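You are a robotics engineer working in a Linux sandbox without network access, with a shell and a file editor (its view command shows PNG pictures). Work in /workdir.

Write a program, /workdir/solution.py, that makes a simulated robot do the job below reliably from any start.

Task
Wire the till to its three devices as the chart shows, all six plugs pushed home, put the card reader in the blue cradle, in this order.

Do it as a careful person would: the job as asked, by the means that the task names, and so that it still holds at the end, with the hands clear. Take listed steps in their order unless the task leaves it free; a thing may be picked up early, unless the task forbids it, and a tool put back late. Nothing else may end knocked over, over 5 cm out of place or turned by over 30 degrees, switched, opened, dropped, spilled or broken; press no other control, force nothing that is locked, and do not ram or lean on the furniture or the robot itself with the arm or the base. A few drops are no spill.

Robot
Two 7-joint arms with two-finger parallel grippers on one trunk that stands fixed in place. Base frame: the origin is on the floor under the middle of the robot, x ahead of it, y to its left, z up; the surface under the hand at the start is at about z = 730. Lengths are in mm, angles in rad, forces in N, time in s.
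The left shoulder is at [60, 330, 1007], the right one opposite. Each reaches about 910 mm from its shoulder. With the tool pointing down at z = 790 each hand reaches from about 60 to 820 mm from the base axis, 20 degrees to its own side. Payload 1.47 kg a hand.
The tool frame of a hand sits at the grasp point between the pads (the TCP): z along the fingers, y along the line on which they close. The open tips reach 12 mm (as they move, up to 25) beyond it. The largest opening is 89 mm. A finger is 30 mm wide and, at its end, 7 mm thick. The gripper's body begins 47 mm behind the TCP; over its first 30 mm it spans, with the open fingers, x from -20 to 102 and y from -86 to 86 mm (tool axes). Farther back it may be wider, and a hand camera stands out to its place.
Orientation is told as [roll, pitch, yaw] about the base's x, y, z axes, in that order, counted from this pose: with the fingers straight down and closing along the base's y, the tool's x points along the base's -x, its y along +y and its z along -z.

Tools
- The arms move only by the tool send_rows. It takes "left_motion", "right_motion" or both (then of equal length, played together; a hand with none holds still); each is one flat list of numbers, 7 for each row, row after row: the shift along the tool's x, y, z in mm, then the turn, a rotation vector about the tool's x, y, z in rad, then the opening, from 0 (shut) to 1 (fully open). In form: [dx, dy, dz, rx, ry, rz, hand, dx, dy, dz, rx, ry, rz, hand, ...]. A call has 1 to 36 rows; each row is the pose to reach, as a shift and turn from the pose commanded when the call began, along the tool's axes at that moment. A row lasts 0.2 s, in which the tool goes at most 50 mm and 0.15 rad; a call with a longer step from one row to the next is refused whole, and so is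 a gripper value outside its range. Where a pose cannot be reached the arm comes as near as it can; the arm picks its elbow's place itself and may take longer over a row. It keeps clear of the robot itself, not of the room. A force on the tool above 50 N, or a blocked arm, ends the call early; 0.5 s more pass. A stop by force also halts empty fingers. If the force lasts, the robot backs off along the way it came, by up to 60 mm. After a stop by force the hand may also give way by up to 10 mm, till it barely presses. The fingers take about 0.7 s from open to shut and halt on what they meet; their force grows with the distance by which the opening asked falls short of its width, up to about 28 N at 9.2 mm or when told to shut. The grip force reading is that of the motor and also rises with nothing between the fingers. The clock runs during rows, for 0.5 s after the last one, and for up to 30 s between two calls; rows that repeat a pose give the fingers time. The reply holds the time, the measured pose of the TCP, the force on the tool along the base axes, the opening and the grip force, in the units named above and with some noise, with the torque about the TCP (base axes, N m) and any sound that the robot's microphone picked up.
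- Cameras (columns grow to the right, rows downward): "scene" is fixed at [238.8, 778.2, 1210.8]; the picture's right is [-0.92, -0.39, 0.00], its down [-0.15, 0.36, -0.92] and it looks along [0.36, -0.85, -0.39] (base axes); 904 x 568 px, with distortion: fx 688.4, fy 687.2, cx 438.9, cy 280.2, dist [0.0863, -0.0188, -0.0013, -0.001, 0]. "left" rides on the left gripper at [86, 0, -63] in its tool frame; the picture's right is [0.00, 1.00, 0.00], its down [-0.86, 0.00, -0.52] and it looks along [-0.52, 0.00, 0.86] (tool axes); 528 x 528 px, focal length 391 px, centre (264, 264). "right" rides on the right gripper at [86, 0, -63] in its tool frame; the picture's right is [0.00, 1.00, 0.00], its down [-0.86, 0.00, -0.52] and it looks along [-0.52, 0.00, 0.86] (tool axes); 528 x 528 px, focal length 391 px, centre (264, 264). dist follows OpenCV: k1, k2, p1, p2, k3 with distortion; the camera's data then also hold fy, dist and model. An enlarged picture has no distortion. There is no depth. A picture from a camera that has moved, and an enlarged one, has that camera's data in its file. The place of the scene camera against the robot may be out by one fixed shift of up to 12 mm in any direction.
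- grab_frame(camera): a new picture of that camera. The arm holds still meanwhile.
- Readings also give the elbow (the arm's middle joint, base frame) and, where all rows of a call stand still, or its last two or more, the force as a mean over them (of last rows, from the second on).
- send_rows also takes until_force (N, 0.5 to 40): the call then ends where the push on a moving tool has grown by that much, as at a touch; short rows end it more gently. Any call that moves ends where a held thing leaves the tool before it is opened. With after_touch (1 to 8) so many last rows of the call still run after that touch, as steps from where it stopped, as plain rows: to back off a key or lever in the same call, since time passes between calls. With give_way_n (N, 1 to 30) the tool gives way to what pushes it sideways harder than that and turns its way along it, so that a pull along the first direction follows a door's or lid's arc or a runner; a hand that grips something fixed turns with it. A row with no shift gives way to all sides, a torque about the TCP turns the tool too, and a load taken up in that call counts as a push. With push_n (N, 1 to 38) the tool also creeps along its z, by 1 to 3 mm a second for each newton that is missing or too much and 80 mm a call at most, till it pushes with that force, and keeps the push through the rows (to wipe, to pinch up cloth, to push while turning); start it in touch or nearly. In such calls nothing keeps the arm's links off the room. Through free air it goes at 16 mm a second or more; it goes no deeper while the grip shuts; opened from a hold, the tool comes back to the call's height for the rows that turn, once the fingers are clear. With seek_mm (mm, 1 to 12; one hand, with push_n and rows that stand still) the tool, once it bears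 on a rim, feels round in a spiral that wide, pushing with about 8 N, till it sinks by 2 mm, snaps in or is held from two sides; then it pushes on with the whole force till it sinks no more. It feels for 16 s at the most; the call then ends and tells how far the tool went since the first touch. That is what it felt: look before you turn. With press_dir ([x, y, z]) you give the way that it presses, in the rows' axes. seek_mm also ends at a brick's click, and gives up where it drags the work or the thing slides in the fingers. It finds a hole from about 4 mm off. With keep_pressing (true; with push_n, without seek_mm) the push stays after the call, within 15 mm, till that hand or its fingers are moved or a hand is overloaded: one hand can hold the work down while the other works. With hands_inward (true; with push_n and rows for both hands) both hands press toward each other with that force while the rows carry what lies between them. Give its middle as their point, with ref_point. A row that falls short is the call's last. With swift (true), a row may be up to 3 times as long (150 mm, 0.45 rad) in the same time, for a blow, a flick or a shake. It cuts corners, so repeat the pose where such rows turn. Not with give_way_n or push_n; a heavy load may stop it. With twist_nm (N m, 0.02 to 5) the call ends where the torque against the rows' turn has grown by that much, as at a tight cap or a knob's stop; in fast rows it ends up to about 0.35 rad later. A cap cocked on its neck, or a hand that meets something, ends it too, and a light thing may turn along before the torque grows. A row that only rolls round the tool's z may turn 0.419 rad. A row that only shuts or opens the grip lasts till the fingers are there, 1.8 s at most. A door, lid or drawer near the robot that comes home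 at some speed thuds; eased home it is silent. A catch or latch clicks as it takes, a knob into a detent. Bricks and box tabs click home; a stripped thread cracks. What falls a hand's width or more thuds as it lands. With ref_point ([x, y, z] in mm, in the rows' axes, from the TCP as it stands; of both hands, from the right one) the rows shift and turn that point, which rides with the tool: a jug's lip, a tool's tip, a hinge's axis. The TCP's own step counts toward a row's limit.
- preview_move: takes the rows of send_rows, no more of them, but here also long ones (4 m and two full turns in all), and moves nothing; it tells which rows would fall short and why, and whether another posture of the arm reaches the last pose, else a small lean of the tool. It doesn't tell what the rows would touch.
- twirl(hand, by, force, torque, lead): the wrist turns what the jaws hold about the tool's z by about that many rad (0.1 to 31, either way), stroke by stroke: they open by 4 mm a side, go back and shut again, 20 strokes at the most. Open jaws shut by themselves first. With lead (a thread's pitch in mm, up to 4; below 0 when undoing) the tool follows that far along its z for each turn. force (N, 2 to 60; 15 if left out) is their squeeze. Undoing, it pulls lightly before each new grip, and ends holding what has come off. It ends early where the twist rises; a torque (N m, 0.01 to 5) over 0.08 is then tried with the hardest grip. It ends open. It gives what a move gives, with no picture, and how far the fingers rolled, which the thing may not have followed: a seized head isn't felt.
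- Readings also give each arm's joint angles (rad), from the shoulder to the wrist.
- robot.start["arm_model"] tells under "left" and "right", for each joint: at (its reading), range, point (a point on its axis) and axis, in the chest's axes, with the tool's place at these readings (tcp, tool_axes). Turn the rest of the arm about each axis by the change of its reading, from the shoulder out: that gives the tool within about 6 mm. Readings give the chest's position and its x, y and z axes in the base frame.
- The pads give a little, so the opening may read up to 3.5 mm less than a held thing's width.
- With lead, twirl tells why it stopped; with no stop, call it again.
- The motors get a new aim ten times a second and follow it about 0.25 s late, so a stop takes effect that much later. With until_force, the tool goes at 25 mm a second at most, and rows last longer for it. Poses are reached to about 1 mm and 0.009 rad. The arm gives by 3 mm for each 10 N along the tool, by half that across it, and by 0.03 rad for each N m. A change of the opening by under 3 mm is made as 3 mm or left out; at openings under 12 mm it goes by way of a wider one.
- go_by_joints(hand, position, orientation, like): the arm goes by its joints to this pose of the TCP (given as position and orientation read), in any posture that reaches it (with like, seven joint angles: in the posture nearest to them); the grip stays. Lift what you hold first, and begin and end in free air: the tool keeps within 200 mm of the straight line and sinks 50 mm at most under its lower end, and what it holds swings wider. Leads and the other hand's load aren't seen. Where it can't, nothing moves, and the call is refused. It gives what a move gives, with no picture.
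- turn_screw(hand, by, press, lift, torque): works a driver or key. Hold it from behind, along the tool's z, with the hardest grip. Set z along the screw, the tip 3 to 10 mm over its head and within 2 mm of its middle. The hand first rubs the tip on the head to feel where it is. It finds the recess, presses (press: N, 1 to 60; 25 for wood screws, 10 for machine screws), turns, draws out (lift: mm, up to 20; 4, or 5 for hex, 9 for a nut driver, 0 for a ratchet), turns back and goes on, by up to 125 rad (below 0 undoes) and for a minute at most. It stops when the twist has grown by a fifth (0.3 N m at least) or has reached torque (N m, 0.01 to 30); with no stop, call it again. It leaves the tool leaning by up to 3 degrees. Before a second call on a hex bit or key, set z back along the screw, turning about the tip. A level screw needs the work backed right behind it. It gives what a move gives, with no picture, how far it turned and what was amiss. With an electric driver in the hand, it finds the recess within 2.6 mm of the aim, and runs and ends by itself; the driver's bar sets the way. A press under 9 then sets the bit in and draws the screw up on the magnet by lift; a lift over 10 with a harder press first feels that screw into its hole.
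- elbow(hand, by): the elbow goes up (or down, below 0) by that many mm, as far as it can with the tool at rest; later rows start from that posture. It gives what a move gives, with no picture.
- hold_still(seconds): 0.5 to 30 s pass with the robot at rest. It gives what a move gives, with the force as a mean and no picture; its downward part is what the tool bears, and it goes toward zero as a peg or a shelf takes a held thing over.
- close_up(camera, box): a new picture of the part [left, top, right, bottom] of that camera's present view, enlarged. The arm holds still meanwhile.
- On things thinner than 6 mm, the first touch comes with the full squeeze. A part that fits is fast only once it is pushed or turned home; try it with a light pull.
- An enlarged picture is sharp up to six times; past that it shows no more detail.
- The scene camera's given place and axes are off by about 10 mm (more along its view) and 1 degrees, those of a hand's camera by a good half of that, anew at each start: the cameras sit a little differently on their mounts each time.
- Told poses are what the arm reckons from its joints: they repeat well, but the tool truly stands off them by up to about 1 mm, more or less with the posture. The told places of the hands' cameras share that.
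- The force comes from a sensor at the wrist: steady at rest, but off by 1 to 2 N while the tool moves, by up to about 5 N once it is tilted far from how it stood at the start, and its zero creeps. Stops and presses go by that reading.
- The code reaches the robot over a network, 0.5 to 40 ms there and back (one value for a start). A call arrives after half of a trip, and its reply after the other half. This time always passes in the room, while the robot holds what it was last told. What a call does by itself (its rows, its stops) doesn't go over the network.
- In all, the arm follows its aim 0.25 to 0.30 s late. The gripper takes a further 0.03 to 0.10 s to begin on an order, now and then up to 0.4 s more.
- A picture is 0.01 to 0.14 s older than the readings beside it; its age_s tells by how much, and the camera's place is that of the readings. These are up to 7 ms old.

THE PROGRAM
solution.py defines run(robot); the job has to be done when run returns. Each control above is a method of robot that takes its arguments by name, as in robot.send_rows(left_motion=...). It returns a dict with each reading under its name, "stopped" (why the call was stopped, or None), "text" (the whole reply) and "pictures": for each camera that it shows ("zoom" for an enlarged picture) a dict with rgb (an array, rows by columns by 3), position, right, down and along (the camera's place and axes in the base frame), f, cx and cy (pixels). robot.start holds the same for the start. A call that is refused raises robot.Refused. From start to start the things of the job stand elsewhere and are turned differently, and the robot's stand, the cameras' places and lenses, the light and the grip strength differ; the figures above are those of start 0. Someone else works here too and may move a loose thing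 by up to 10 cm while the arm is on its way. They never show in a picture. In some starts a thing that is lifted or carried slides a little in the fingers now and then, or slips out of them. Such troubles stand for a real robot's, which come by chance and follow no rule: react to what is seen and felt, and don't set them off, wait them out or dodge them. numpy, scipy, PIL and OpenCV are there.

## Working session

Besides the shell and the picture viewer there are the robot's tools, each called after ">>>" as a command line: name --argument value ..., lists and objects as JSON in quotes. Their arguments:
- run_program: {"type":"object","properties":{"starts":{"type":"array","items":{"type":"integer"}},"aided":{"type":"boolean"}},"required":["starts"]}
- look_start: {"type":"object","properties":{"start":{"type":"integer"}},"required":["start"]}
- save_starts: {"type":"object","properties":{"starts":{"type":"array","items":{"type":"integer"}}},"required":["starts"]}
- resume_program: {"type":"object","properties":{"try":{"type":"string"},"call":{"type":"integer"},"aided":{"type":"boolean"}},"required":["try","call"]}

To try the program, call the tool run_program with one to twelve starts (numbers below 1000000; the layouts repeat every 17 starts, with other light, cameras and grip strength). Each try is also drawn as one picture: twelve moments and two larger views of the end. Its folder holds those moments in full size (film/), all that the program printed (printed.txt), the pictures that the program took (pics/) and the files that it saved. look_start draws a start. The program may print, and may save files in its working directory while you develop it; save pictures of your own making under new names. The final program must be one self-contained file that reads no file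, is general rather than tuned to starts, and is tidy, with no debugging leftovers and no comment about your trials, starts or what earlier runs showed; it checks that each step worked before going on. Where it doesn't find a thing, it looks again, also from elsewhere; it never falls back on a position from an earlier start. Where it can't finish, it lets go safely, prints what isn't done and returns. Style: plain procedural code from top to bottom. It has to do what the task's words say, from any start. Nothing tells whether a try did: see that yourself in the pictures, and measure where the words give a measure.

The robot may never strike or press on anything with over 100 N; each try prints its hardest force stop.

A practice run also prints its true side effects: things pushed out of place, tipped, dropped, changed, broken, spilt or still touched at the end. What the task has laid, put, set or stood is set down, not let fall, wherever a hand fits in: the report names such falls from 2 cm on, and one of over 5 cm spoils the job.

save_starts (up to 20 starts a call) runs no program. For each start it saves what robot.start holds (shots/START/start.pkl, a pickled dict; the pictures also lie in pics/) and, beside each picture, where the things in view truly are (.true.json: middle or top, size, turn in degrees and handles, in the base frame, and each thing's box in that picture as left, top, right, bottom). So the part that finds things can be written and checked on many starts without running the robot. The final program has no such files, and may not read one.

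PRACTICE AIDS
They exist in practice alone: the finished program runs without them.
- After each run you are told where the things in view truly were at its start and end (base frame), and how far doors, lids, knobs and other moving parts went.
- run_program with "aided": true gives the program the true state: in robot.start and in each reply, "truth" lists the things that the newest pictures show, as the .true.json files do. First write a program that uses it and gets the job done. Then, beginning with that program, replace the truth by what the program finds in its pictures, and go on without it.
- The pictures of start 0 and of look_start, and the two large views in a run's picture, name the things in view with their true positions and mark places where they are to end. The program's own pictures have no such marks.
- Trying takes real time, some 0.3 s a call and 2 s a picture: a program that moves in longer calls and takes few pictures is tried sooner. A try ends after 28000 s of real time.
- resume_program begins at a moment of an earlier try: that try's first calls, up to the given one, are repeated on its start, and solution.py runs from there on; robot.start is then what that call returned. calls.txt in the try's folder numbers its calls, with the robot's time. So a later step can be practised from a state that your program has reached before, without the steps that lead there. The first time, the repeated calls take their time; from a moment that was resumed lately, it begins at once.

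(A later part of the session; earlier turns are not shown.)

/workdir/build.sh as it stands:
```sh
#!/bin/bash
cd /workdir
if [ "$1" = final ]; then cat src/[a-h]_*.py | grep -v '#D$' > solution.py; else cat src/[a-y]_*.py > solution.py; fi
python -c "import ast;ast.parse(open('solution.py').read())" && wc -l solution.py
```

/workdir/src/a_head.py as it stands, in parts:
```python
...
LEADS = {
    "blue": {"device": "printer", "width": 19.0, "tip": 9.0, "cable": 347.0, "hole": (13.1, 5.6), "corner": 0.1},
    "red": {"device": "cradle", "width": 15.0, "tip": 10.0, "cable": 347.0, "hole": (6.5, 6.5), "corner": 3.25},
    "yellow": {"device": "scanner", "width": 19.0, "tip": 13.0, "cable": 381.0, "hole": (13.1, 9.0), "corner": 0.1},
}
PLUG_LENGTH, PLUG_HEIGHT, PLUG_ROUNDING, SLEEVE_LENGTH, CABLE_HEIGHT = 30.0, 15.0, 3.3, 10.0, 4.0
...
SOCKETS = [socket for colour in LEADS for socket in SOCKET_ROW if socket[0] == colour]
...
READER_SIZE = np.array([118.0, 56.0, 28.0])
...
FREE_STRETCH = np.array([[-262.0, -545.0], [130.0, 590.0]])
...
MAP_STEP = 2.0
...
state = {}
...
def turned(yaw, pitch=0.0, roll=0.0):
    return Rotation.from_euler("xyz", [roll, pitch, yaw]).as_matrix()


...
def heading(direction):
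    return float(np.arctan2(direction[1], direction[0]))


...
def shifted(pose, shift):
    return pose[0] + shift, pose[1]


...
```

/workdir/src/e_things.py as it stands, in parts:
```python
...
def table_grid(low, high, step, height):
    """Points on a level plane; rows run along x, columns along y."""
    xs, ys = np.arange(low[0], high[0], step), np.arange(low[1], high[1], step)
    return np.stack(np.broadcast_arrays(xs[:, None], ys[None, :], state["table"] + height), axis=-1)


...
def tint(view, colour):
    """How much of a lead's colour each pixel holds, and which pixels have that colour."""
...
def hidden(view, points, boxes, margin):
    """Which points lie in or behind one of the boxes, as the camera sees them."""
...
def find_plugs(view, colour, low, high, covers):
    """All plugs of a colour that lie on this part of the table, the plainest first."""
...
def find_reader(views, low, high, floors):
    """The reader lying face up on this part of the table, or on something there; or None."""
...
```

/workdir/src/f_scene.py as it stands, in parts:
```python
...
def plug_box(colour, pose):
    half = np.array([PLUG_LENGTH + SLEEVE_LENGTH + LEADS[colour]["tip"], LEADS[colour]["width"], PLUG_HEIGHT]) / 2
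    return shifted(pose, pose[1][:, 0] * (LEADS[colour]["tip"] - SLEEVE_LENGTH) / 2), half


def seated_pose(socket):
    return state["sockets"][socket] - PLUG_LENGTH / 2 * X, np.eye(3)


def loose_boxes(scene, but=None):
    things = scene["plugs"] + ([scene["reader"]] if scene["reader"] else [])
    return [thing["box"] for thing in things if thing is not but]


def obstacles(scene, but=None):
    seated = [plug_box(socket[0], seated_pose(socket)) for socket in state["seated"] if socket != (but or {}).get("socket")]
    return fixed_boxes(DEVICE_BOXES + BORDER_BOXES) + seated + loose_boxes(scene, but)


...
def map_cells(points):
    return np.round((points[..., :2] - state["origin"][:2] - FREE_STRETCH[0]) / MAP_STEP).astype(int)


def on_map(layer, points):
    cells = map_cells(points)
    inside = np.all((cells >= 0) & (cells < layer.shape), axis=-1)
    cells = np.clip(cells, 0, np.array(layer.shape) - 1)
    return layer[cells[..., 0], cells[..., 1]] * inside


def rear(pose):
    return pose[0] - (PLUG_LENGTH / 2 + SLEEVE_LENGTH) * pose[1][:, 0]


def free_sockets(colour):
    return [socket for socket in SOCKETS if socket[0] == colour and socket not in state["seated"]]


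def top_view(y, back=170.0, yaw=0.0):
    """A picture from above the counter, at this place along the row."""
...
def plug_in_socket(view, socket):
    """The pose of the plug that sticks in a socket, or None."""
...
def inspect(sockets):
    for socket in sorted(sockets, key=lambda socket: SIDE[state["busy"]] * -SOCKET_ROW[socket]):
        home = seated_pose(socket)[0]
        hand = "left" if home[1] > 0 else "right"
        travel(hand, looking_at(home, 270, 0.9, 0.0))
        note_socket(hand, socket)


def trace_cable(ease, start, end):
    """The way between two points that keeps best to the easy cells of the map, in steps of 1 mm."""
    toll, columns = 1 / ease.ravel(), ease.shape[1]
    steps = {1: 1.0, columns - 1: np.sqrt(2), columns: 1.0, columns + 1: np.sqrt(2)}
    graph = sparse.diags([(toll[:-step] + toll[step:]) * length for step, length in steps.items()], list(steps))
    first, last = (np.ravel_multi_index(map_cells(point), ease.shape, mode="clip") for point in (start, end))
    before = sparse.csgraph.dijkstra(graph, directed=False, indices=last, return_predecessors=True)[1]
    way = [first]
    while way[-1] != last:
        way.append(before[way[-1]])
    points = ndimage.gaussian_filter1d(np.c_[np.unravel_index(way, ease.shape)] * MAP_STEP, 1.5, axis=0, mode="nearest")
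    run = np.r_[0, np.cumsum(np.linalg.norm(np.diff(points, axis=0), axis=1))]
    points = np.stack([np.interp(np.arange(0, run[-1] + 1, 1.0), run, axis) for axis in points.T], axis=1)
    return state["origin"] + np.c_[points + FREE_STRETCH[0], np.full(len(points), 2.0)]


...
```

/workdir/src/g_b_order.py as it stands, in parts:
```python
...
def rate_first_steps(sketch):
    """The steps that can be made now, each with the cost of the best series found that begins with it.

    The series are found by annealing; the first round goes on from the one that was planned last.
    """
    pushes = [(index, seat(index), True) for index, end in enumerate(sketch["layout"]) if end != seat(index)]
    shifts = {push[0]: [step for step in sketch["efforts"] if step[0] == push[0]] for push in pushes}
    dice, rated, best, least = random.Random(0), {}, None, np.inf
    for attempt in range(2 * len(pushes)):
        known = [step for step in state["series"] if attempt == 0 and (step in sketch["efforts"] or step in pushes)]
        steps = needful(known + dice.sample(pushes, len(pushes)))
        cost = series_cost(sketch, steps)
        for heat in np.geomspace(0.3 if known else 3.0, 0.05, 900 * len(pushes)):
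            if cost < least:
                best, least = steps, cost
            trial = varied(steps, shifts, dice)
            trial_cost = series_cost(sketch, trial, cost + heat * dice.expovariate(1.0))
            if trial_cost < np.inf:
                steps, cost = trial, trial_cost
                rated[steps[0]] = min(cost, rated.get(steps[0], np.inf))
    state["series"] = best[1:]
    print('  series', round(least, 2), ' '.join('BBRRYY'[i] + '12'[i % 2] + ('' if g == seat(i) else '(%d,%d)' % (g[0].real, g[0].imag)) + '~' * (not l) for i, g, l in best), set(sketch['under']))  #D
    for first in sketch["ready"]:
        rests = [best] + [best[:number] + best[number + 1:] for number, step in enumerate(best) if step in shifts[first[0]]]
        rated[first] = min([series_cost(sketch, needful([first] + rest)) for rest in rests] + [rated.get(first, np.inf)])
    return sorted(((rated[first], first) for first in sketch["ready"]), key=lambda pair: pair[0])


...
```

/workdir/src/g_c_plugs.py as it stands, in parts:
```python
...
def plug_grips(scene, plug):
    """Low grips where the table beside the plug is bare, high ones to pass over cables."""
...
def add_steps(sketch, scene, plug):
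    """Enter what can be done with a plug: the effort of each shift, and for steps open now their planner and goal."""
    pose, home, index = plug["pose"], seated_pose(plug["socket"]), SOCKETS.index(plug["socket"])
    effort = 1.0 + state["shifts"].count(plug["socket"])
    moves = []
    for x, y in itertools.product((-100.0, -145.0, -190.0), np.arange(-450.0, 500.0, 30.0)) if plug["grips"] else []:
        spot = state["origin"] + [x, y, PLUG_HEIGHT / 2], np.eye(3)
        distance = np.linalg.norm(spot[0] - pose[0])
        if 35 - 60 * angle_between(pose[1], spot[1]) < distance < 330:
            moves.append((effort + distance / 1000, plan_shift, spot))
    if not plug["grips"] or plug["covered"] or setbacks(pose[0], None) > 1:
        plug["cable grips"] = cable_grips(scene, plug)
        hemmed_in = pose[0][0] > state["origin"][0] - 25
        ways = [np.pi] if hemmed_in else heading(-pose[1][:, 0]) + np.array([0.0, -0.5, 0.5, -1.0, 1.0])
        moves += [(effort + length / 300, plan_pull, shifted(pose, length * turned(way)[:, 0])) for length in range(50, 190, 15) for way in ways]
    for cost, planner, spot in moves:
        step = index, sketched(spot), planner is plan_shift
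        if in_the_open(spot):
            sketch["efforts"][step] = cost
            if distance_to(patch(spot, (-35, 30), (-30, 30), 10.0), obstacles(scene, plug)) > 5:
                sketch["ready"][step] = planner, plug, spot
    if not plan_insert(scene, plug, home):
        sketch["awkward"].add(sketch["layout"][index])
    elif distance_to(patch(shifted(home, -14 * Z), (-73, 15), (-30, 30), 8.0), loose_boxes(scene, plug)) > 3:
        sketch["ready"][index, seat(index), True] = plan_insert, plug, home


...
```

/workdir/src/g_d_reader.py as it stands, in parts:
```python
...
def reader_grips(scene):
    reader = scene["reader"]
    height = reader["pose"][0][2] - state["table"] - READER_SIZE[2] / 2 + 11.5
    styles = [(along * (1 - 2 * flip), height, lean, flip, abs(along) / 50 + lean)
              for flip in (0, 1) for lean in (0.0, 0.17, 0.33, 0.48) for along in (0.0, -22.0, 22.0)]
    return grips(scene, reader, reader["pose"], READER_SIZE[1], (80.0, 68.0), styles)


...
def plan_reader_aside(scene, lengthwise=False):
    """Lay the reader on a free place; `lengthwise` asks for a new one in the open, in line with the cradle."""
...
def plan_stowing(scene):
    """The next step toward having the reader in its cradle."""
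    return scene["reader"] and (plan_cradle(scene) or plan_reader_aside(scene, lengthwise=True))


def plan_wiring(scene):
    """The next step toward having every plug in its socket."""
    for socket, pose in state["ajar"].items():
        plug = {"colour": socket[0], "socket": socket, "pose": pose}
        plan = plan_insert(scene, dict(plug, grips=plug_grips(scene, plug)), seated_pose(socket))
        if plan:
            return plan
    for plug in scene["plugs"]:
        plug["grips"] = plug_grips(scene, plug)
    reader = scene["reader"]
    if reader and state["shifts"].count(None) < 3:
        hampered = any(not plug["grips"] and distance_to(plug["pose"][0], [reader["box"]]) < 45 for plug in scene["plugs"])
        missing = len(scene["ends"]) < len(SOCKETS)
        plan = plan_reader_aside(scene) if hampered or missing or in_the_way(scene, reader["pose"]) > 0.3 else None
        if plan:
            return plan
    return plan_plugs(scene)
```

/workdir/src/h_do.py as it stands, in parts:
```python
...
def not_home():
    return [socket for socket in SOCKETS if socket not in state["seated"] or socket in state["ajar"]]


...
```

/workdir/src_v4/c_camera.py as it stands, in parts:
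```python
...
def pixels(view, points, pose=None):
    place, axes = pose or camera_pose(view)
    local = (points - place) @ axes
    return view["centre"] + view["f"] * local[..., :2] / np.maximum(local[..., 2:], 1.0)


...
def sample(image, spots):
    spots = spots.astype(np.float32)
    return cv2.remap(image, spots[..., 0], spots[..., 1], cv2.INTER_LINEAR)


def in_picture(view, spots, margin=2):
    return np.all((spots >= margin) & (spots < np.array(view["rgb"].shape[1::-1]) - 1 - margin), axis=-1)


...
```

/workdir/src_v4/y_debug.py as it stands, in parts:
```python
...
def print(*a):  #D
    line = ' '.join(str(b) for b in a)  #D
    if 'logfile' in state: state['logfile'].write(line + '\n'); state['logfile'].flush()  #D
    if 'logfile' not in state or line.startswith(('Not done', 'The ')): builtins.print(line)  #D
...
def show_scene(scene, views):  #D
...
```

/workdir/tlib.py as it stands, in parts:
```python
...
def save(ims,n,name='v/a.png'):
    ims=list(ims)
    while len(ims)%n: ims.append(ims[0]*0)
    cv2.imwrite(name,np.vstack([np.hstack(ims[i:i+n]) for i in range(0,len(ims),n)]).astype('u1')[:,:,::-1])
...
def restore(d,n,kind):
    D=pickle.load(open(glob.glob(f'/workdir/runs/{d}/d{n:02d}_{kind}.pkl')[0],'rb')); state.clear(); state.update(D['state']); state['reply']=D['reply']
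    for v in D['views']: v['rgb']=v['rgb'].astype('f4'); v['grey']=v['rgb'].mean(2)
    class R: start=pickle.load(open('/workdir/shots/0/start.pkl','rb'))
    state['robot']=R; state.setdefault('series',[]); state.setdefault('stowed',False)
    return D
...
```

```bash
cd /workdir; cat > ed.py <<'E'
def sub(p,a,b):
    s=open(p).read(); assert s.count(a)==1,(p,a,s.count(a)); open(p,'w').write(s.replace(a,b))
def between(p,a,b,new):
    s=open(p).read(); i=s.index(a); j=s.index(b,i) if b else len(s); open(p,'w').write(s[:i]+new+s[j:])
E
python - <<'E'
from ed import *
p='src/f_scene.py'
between(p,'def trace_cable',None,'''def trace_cable(ease, start, ends):
    """The way from a point to the farthest of `ends` that keeps best to the easy cells of the map, in steps of 1 mm."""
    toll, columns = 1 / ease.ravel(), ease.shape[1]
    steps = {1: 1.0, columns - 1: np.sqrt(2), columns: 1.0, columns + 1: np.sqrt(2)}
    graph = sparse.diags([(toll[:-step] + toll[step:]) * length for step, length in steps.items()], list(steps))
    first, lasts = (np.ravel_multi_index(map_cells(points).T, ease.shape, mode="clip") for points in (start, np.array(ends)))
    tolls, before = sparse.csgraph.dijkstra(graph, directed=False, indices=first, return_predecessors=True)
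    way = [lasts[tolls[lasts].argmax()]]
    while way[-1] != first:
        way.append(before[way[-1]])
    points = ndimage.gaussian_filter1d(np.c_[np.unravel_index(way[::-1], ease.shape)] * MAP_STEP, 1.5, axis=0, mode="nearest")
    run = np.r_[0, np.cumsum(np.linalg.norm(np.diff(points, axis=0), axis=1))]
    points = np.stack([np.interp(np.arange(0, run[-1] + 1, 1.0), run, axis) for axis in points.T], axis=1)
    return state["origin"] + np.c_[points + FREE_STRETCH[0], np.full(len(points), 2.0)]


def unseen_plug(colour, mate, cable, ease):
    """A stand-in for a plug that was not made out, where the cable from its mate goes out of sight; or None."""
    pieces = ndimage.label(ndimage.binary_dilation(cable, iterations=5))[0]
    piece = cable & (pieces == on_map(pieces, rear(mate)))
    if piece.sum() < 100:
        return None
    course = trace_cable(ease, rear(mate), table_grid(*(state["origin"][:2] + FREE_STRETCH), MAP_STEP, 0.0)[piece])
    if len(course) < 80:
        return None
    pose = np.r_[course[-1, :2], state["table"] + PLUG_HEIGHT / 2], turned(heading(course[-1] - course[-40]))
    return {"colour": colour, "pose": pose, "box": plug_box(colour, pose), "view": None, "score": 0.0}


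def read_things(views, covers):
    """The reader and the loose plugs, each plug from the picture that shows it best."""
    low, high = state["origin"][:2] + FREE_STRETCH
    pose = None if state["stowed"] else find_reader(views, low - [0, 40], high + [30, 0], (0.0, 16.0, 32.0))
    scene = {"plugs": [], "reader": pose and {"pose": pose, "box": (pose, READER_SIZE / 2)}}
    covers = covers + loose_boxes(scene)
    for colour in LEADS:
        found = [dict(plug, view=view) for view in views for plug in find_plugs(view, colour, low, high, covers)]
        kept = []
        for plug in sorted(found, key=lambda plug: abs(plug["pose"][0][1] - plug["view"]["told"][0][1]) / 1000 - plug["score"]):
            if len(kept) < len(free_sockets(colour)) and all(np.linalg.norm(plug["pose"][0] - other["pose"][0]) > 14 for other in kept):
                kept.append(dict(plug, box=plug_box(colour, plug["pose"])))
        scene["plugs"] += kept
    scene["missing"] = len(scene["plugs"]) + len(state["seated"]) < len(SOCKETS)
    return scene


def read_lead(scene, colour, shown, ease):
    """Give a lead's left plug the left socket, follow its cable and note what lies across it."""
    plugs = [plug for plug in scene["plugs"] if plug["colour"] == colour]
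    ends = {socket: seated_pose(socket) for socket in state["seated"] if socket[0] == colour}
    known = list(ends.values()) + [plug["pose"] for plug in plugs]
    stand_in = unseen_plug(colour, known[0], shown[colour] > 0.5, ease) if len(known) == 1 else None
    if stand_in:
        plugs.append(stand_in)
        scene["plugs"].append(stand_in)
    for plug, socket in zip(sorted(plugs, key=lambda plug: -plug["pose"][0][1]), free_sockets(colour)):
        plug["socket"], plug["covered"], ends[socket] = socket, False, plug["pose"]
    scene["ends"] |= ends
    if len(ends) < 2:
        return
    left, right = (rear(ends[socket]) for socket in SOCKETS if socket in ends)
    course = scene["courses"][colour] = trace_cable(ease, left, [right])
    for other in set(LEADS) - {colour}:
        scene["covering"][colour, other] = np.sum(on_map(shown[other] - shown[colour], course).clip(0))
        for plug in filter(lambda plug: plug["view"], plugs):
            axis = pixels(plug["view"], plug["pose"][0] + np.arange(-27, 21)[None, :, None] * plug["pose"][1][:, 0])
            if sample(tint(plug["view"], other)[1].astype(np.float32), axis).sum() > 2:
                plug["covered"] = True
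                scene["covering"][colour, other] += 20


def read_scene(views):
    """The loose things, a map of the cables, each cable's course and which lies under which."""
    covers = obstacles({"plugs": [], "reader": None})
    scene = read_things(views, covers) | {"ends": {}, "courses": {}, "covering": {}}
    grid = table_grid(*(state["origin"][:2] + FREE_STRETCH), MAP_STEP, 2.0)
    nearest = np.argmin([np.abs(grid[..., 1] - view["told"][0][1]) + 1e4 * ~in_picture(view, pixels(view, grid)) for view in views], axis=0)

    def mapped(layer):
        return sum(layer(view) * (nearest == number) for number, view in enumerate(views))

    covered = mapped(lambda view: hidden(view, grid, covers + ([scene["reader"]["box"]] if scene["reader"] else []), 2.0)) > 0
    shown = {colour: mapped(lambda view: sample(tint(view, colour)[1].astype(np.float32), pixels(view, grid))) * ~covered for colour in LEADS}
    coloured = sum(shown.values()) > 0.3
    scene["cables"] = coloured & (mapped(lambda view: hidden(view, grid, loose_boxes(scene), 2.0)) == 0)
    for colour in LEADS:
        ease = 0.03 + ndimage.gaussian_filter(shown[colour], 0.7) + 0.1 * (covered | coloured)
        ease[0] += 0.2
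        read_lead(scene, colour, shown, ease)
    return scene


def survey():
    """Look the counter over from above, and from more places while something is missing."""
    places = [-330.0, -125.0, 260.0]
    views = [top_view(y) for y in (places if state["busy"] == "right" else places[::-1])]
    inspect([socket for socket in SOCKETS if (socket in state["seated"]) == (plug_in_socket(
        min(views, key=lambda view: abs(view["told"][0][1] - state["sockets"][socket][1])), socket) is None)])
    scene = read_scene(views)
    for extra in ([(-440.0, 150.0), (-280.0, 130.0), (-145.0, 130.0)], [(30.0, 200.0), (175.0, 130.0), (420.0, 170.0)]):
        if scene["missing"] or not (scene["reader"] or state["stowed"]):
            views += [top_view(*place) for place in extra]
            scene = read_scene(views)
    show_scene(scene, views)  #D
    return scene


''')
p='src/g_d_reader.py'
sub(p,'''        missing = len(scene["ends"]) < len(SOCKETS)
        plan = plan_reader_aside(scene) if hampered or missing or''','''        plan = plan_reader_aside(scene) if hampered or scene["missing"] or''')
sub(p,'plug["grips"] = plug_grips(scene, plug)','plug["grips"] = plug_grips(scene, plug) if plug["view"] else []')
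sub(p,'''height = reader["pose"][0][2] - state["table"] - READER_SIZE[2] / 2 + 11.5''','''height = max(reader["pose"][0][2] - state["table"] - READER_SIZE[2] / 2, 0.0) + 11.5''')
sub('src/g_b_order.py','state["series"] = best[1:]','state["series"] = best')
sub('src/g_c_plugs.py','''        hemmed_in = pose[0][0] > state["origin"][0] - 25
        ways = [np.pi] if hemmed_in else heading(-pose[1][:, 0]) + np.array([0.0, -0.5, 0.5, -1.0, 1.0])
        moves += [(effort + length / 300, plan_pull, shifted(pose, length * turned(way)[:, 0])) for length in range(50, 190, 15) for way in ways]
''','''        hemmed_in = pose[0][0] > state["origin"][0] - 25
        back, slants = (np.pi, [0.0]) if hemmed_in else (heading(-pose[1][:, 0]), [0.0, -0.5, 0.5, -1.0, 1.0])
        moves += [(effort + abs(length - 80) / 300 + abs(slant), plan_pull, shifted(pose, length * turned(back + slant)[:, 0]))
                  for length, slant in itertools.product(range(50, 190, 15), slants)]
''')
E
tail -c 200 src/e_things.py | cat -A | tail -4; python - <<'E'
import os; os.chdir('/workdir')
from tlib import *
import tlib
real=tlib.read_things; ims=[]
for d,n,drop in (('011_start34',12,None),('011_start34',12,0),('011_start34',1,3),('011_start45',3,1),('011_start45',11,3),('011_start44',1,3)):
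    def fake(views,covers):
        sc=real(views,covers)
        if drop is not None: del sc['plugs'][drop]
        return sc
    tlib.read_things=fake
    D=restore(d,n,'scene'); state['shifts']=[None]*3; sc=read_scene(D['views']); show_scene(sc,D['views']); print([p['covered'] for p in sc['plugs']]); t=time.time(); ims.append(cv2.resize(np.ascontiguousarray(state['im']),None,fx=.6,fy=.6))
    p=plan_wiring(sc) if not_home() else plan_stowing(sc)
    print('->',p['do'].__name__,p['thing'].get('socket'),p['grip']['hand'],np.round(p['grip']['style'],2),(p['spot'][0]-state['origin']).round() if 'spot' in p else '',round(time.time()-t,1))
save(ims,2,'m.jpg')
E
```

```text
            break$
    return best$
$
$
reader [ 615.6 -399.9  743.2] 0.47 [-0.  0.] 0.0 0.83 0.61
  covering {'r<y': 20.0}
SCENE 3 [('r', -160, -337, 8, -34, 1.91), ('r', -112, -124, 8, -12, 1.8)]
[False, True]
  series 1.65 R1(-173,-72)~ R2 R1 {(1, 2)}
  plan plan_pull ('red', 'till') [-173.  -72.    8.] left [0.  0.3 0.  0. ] 1.65 0.25
-> pull_plug ('red', 'till') left [0.  0.3 0.  0. ] [-173.  -72.    8.] 1.1
reader [ 615.6 -399.9  743.2] 0.47 [-0.  0.] 0.0 0.83 0.61
  covering {'r<y': 20.0}
SCENE 3 [('r', -112, -124, 8, -12, 1.8), ('r', -262, -186, 8, -108, 0.0)]
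[True, False]
  series 3.8 R1(-184,-62)~ R1 R2(-203,-131)~ R2 {(1, 2)}
  plan plan_pull ('red', 'till') [-184.  -62.    8.] left [0.  0.3 0.  0. ] 3.8 0.25
-> pull_plug ('red', 'till') left [0.  0.3 0.  0. ] [-184.  -62.    8.] 1.0
reader [ 615.3 -400.3  743.3] 0.47 [-0.  0.] 0.0 0.82 0.61
  covering {'b<y': 3.0}
SCENE 3 [('b', -94, 269, 7, 2, 1.96), ('b', -88, 88, 7, 1, 1.95), ('r', -162, -339, 7, -25, 1.89), ('y', -112, -86, 7, 11, 1.95), ('y', -156, 131, 7, 11, 1.9), ('r', -71, -188, 8, -32, 0.0)]
[False, False, False, False, False, False]
  series 5.92 Y1(-100,0) B2 Y2 B1 R1(-216,-98)~ Y1 R2 R1 {(0, 2)}
  plan plan_shift ('yellow', 'till') [-100.    0.    8.] left [-7.    1.2   0.17  0.  ] 5.92 0.01
-> shift_plug ('yellow', 'till') left [-7.    1.2   0.17  0.  ] [-100.    0.    8.] 8.9
reader [ 574.8 -486.   743.1] -0.01 [0.01 0.01] 0.0 0.86 0.54
  covering {}
SCENE 3 [('b', 40, 210, 7, -4, 1.96), ('r', -56, -248, 7, 9, 1.99), ('r', -25, -426, 7, 9, 1.95), ('y', -130, -103, 7, -14, 1.92), ('y', -71, 109, 7, -16, 1.95), ('b', 73, 388, 8, -9, 0.0)]
[False, False, False, False, False, False]
  series 8.68 R2(-100,-300) Y2(-190,-180) R1 B1(-67,388)~ B2(-100,210)~ R2 Y1 B1 Y2 B2 set()
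  plan plan_pull ('blue', 'till') [-70. 210.   7.] left [0.  0.3 0.  0. ] 8.58 1.2
  plan plan_shift ('red', 'cradle') [-100. -300.    8.] right [-7.    1.2   0.17  0.  ] 8.68 0.39
-> shift_plug ('red', 'cradle') right [-7.    1.2   0.17  0.  ] [-100. -300.    8.] 15.1
reader [ 574.8 -486.1  742.6] -0.02 [0.01 0.01] 0.0 0.87 0.54
  covering {'r<y': 6.0}
SCENE 3 [('b', -72, 224, 8, 0, 1.94), ('b', -71, 395, 9, 2, 1.61), ('r', -132, -257, 9, -45, 1.93), ('y', -262, -84, 9, -138, 0.0)]
[False, False, False, False]
  series 5.89 B2 B1 R2 Y2(-83,-131)~ Y2 {(1, 2)}
  plan plan_insert ('blue', 'till') [-13.  75.  24.] left [-7.    1.2   0.17  0.  ] 5.89 0.67
  plan plan_insert ('red', 'cradle') [ -13. -215.   24.] right [-7.    1.2   0.17  0.  ] 5.89 0.23
-> insert_plug ('red', 'cradle') right [-7.    1.2   0.17  0.  ]  2.9
reader [ 599.3 -381.2  743.5] -2.21 [ 0.01 -0.01] 0.0 0.88 0.56
  covering {}
SCENE 3 [('b', -103, 206, 7, 8, 1.88), ('b', -130, 385, 7, 9, 1.65), ('r', -75, -139, 7, 37, 1.94), ('y', -90, -85, 7, 21, 1.9), ('y', -169, 123, 7, 20, 1.95), ('r', 59, -275, 8, 26, 0.0)]
[False, False, False, False, False, False]
  series 5.53 R2(-81,-275)~ B1 Y2(-190,-150) R1 Y2(-190,-210) R2 Y1 B2 Y2 set()
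  plan plan_pull ('red', 'cradle') [ -66. -275.    8.] right [0.  0.3 0.  0. ] 5.44 1.42
  plan plan_insert ('blue', 'printer') [-15. 290.  24.] left [-7.    1.2   0.17  0.  ] 5.53 0.7
  plan plan_shift ('yellow', 'scanner') [-190. -120.    8.] left [-7.    1.2   0.17  0.  ] 5.61 0.01
-> shift_plug ('yellow', 'scanner') left [-7.    1.2   0.17  0.  ] [-190. -120.    8.] 10.5
```

View /workdir/m.jpg

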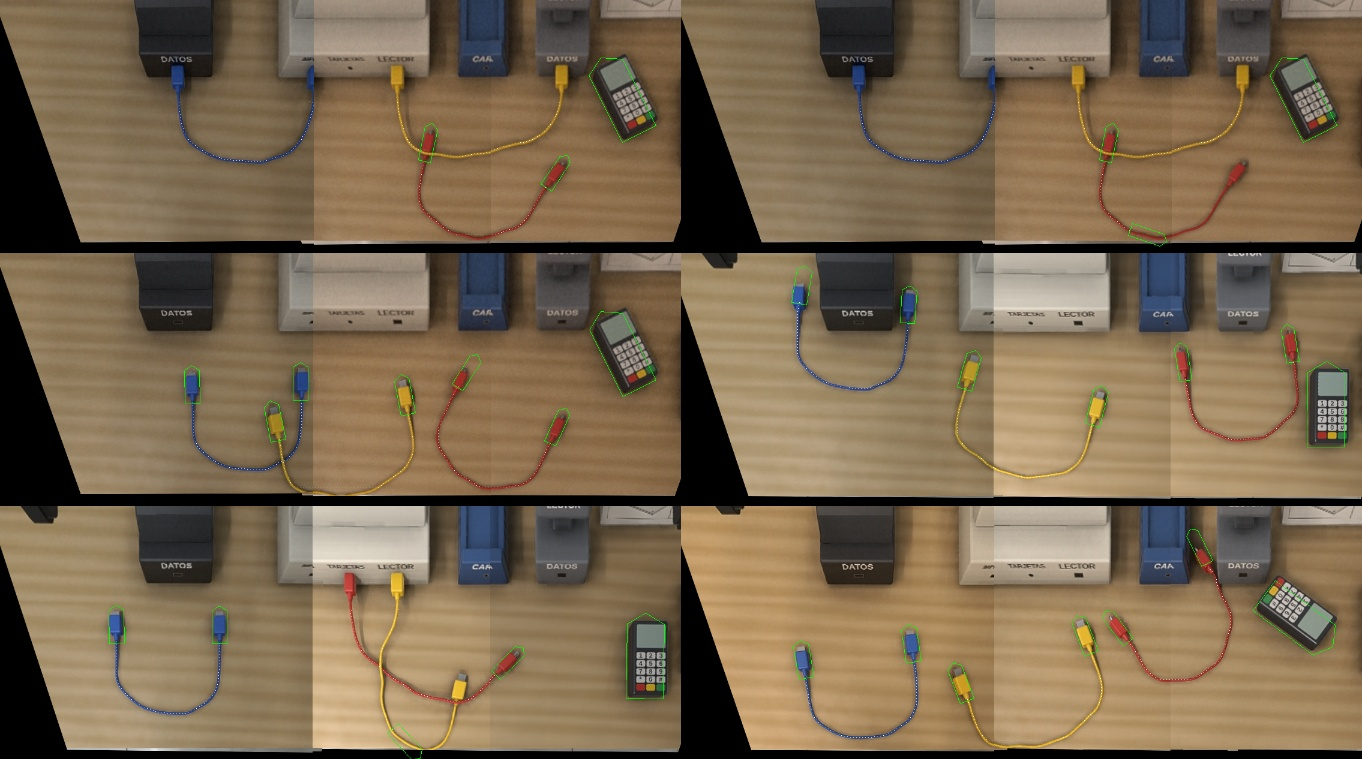

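```bash
cd /workdir; ./build.sh; python -m pyflakes solution.py 2>/dev/null | head
```

```text
1841 solution.py
```

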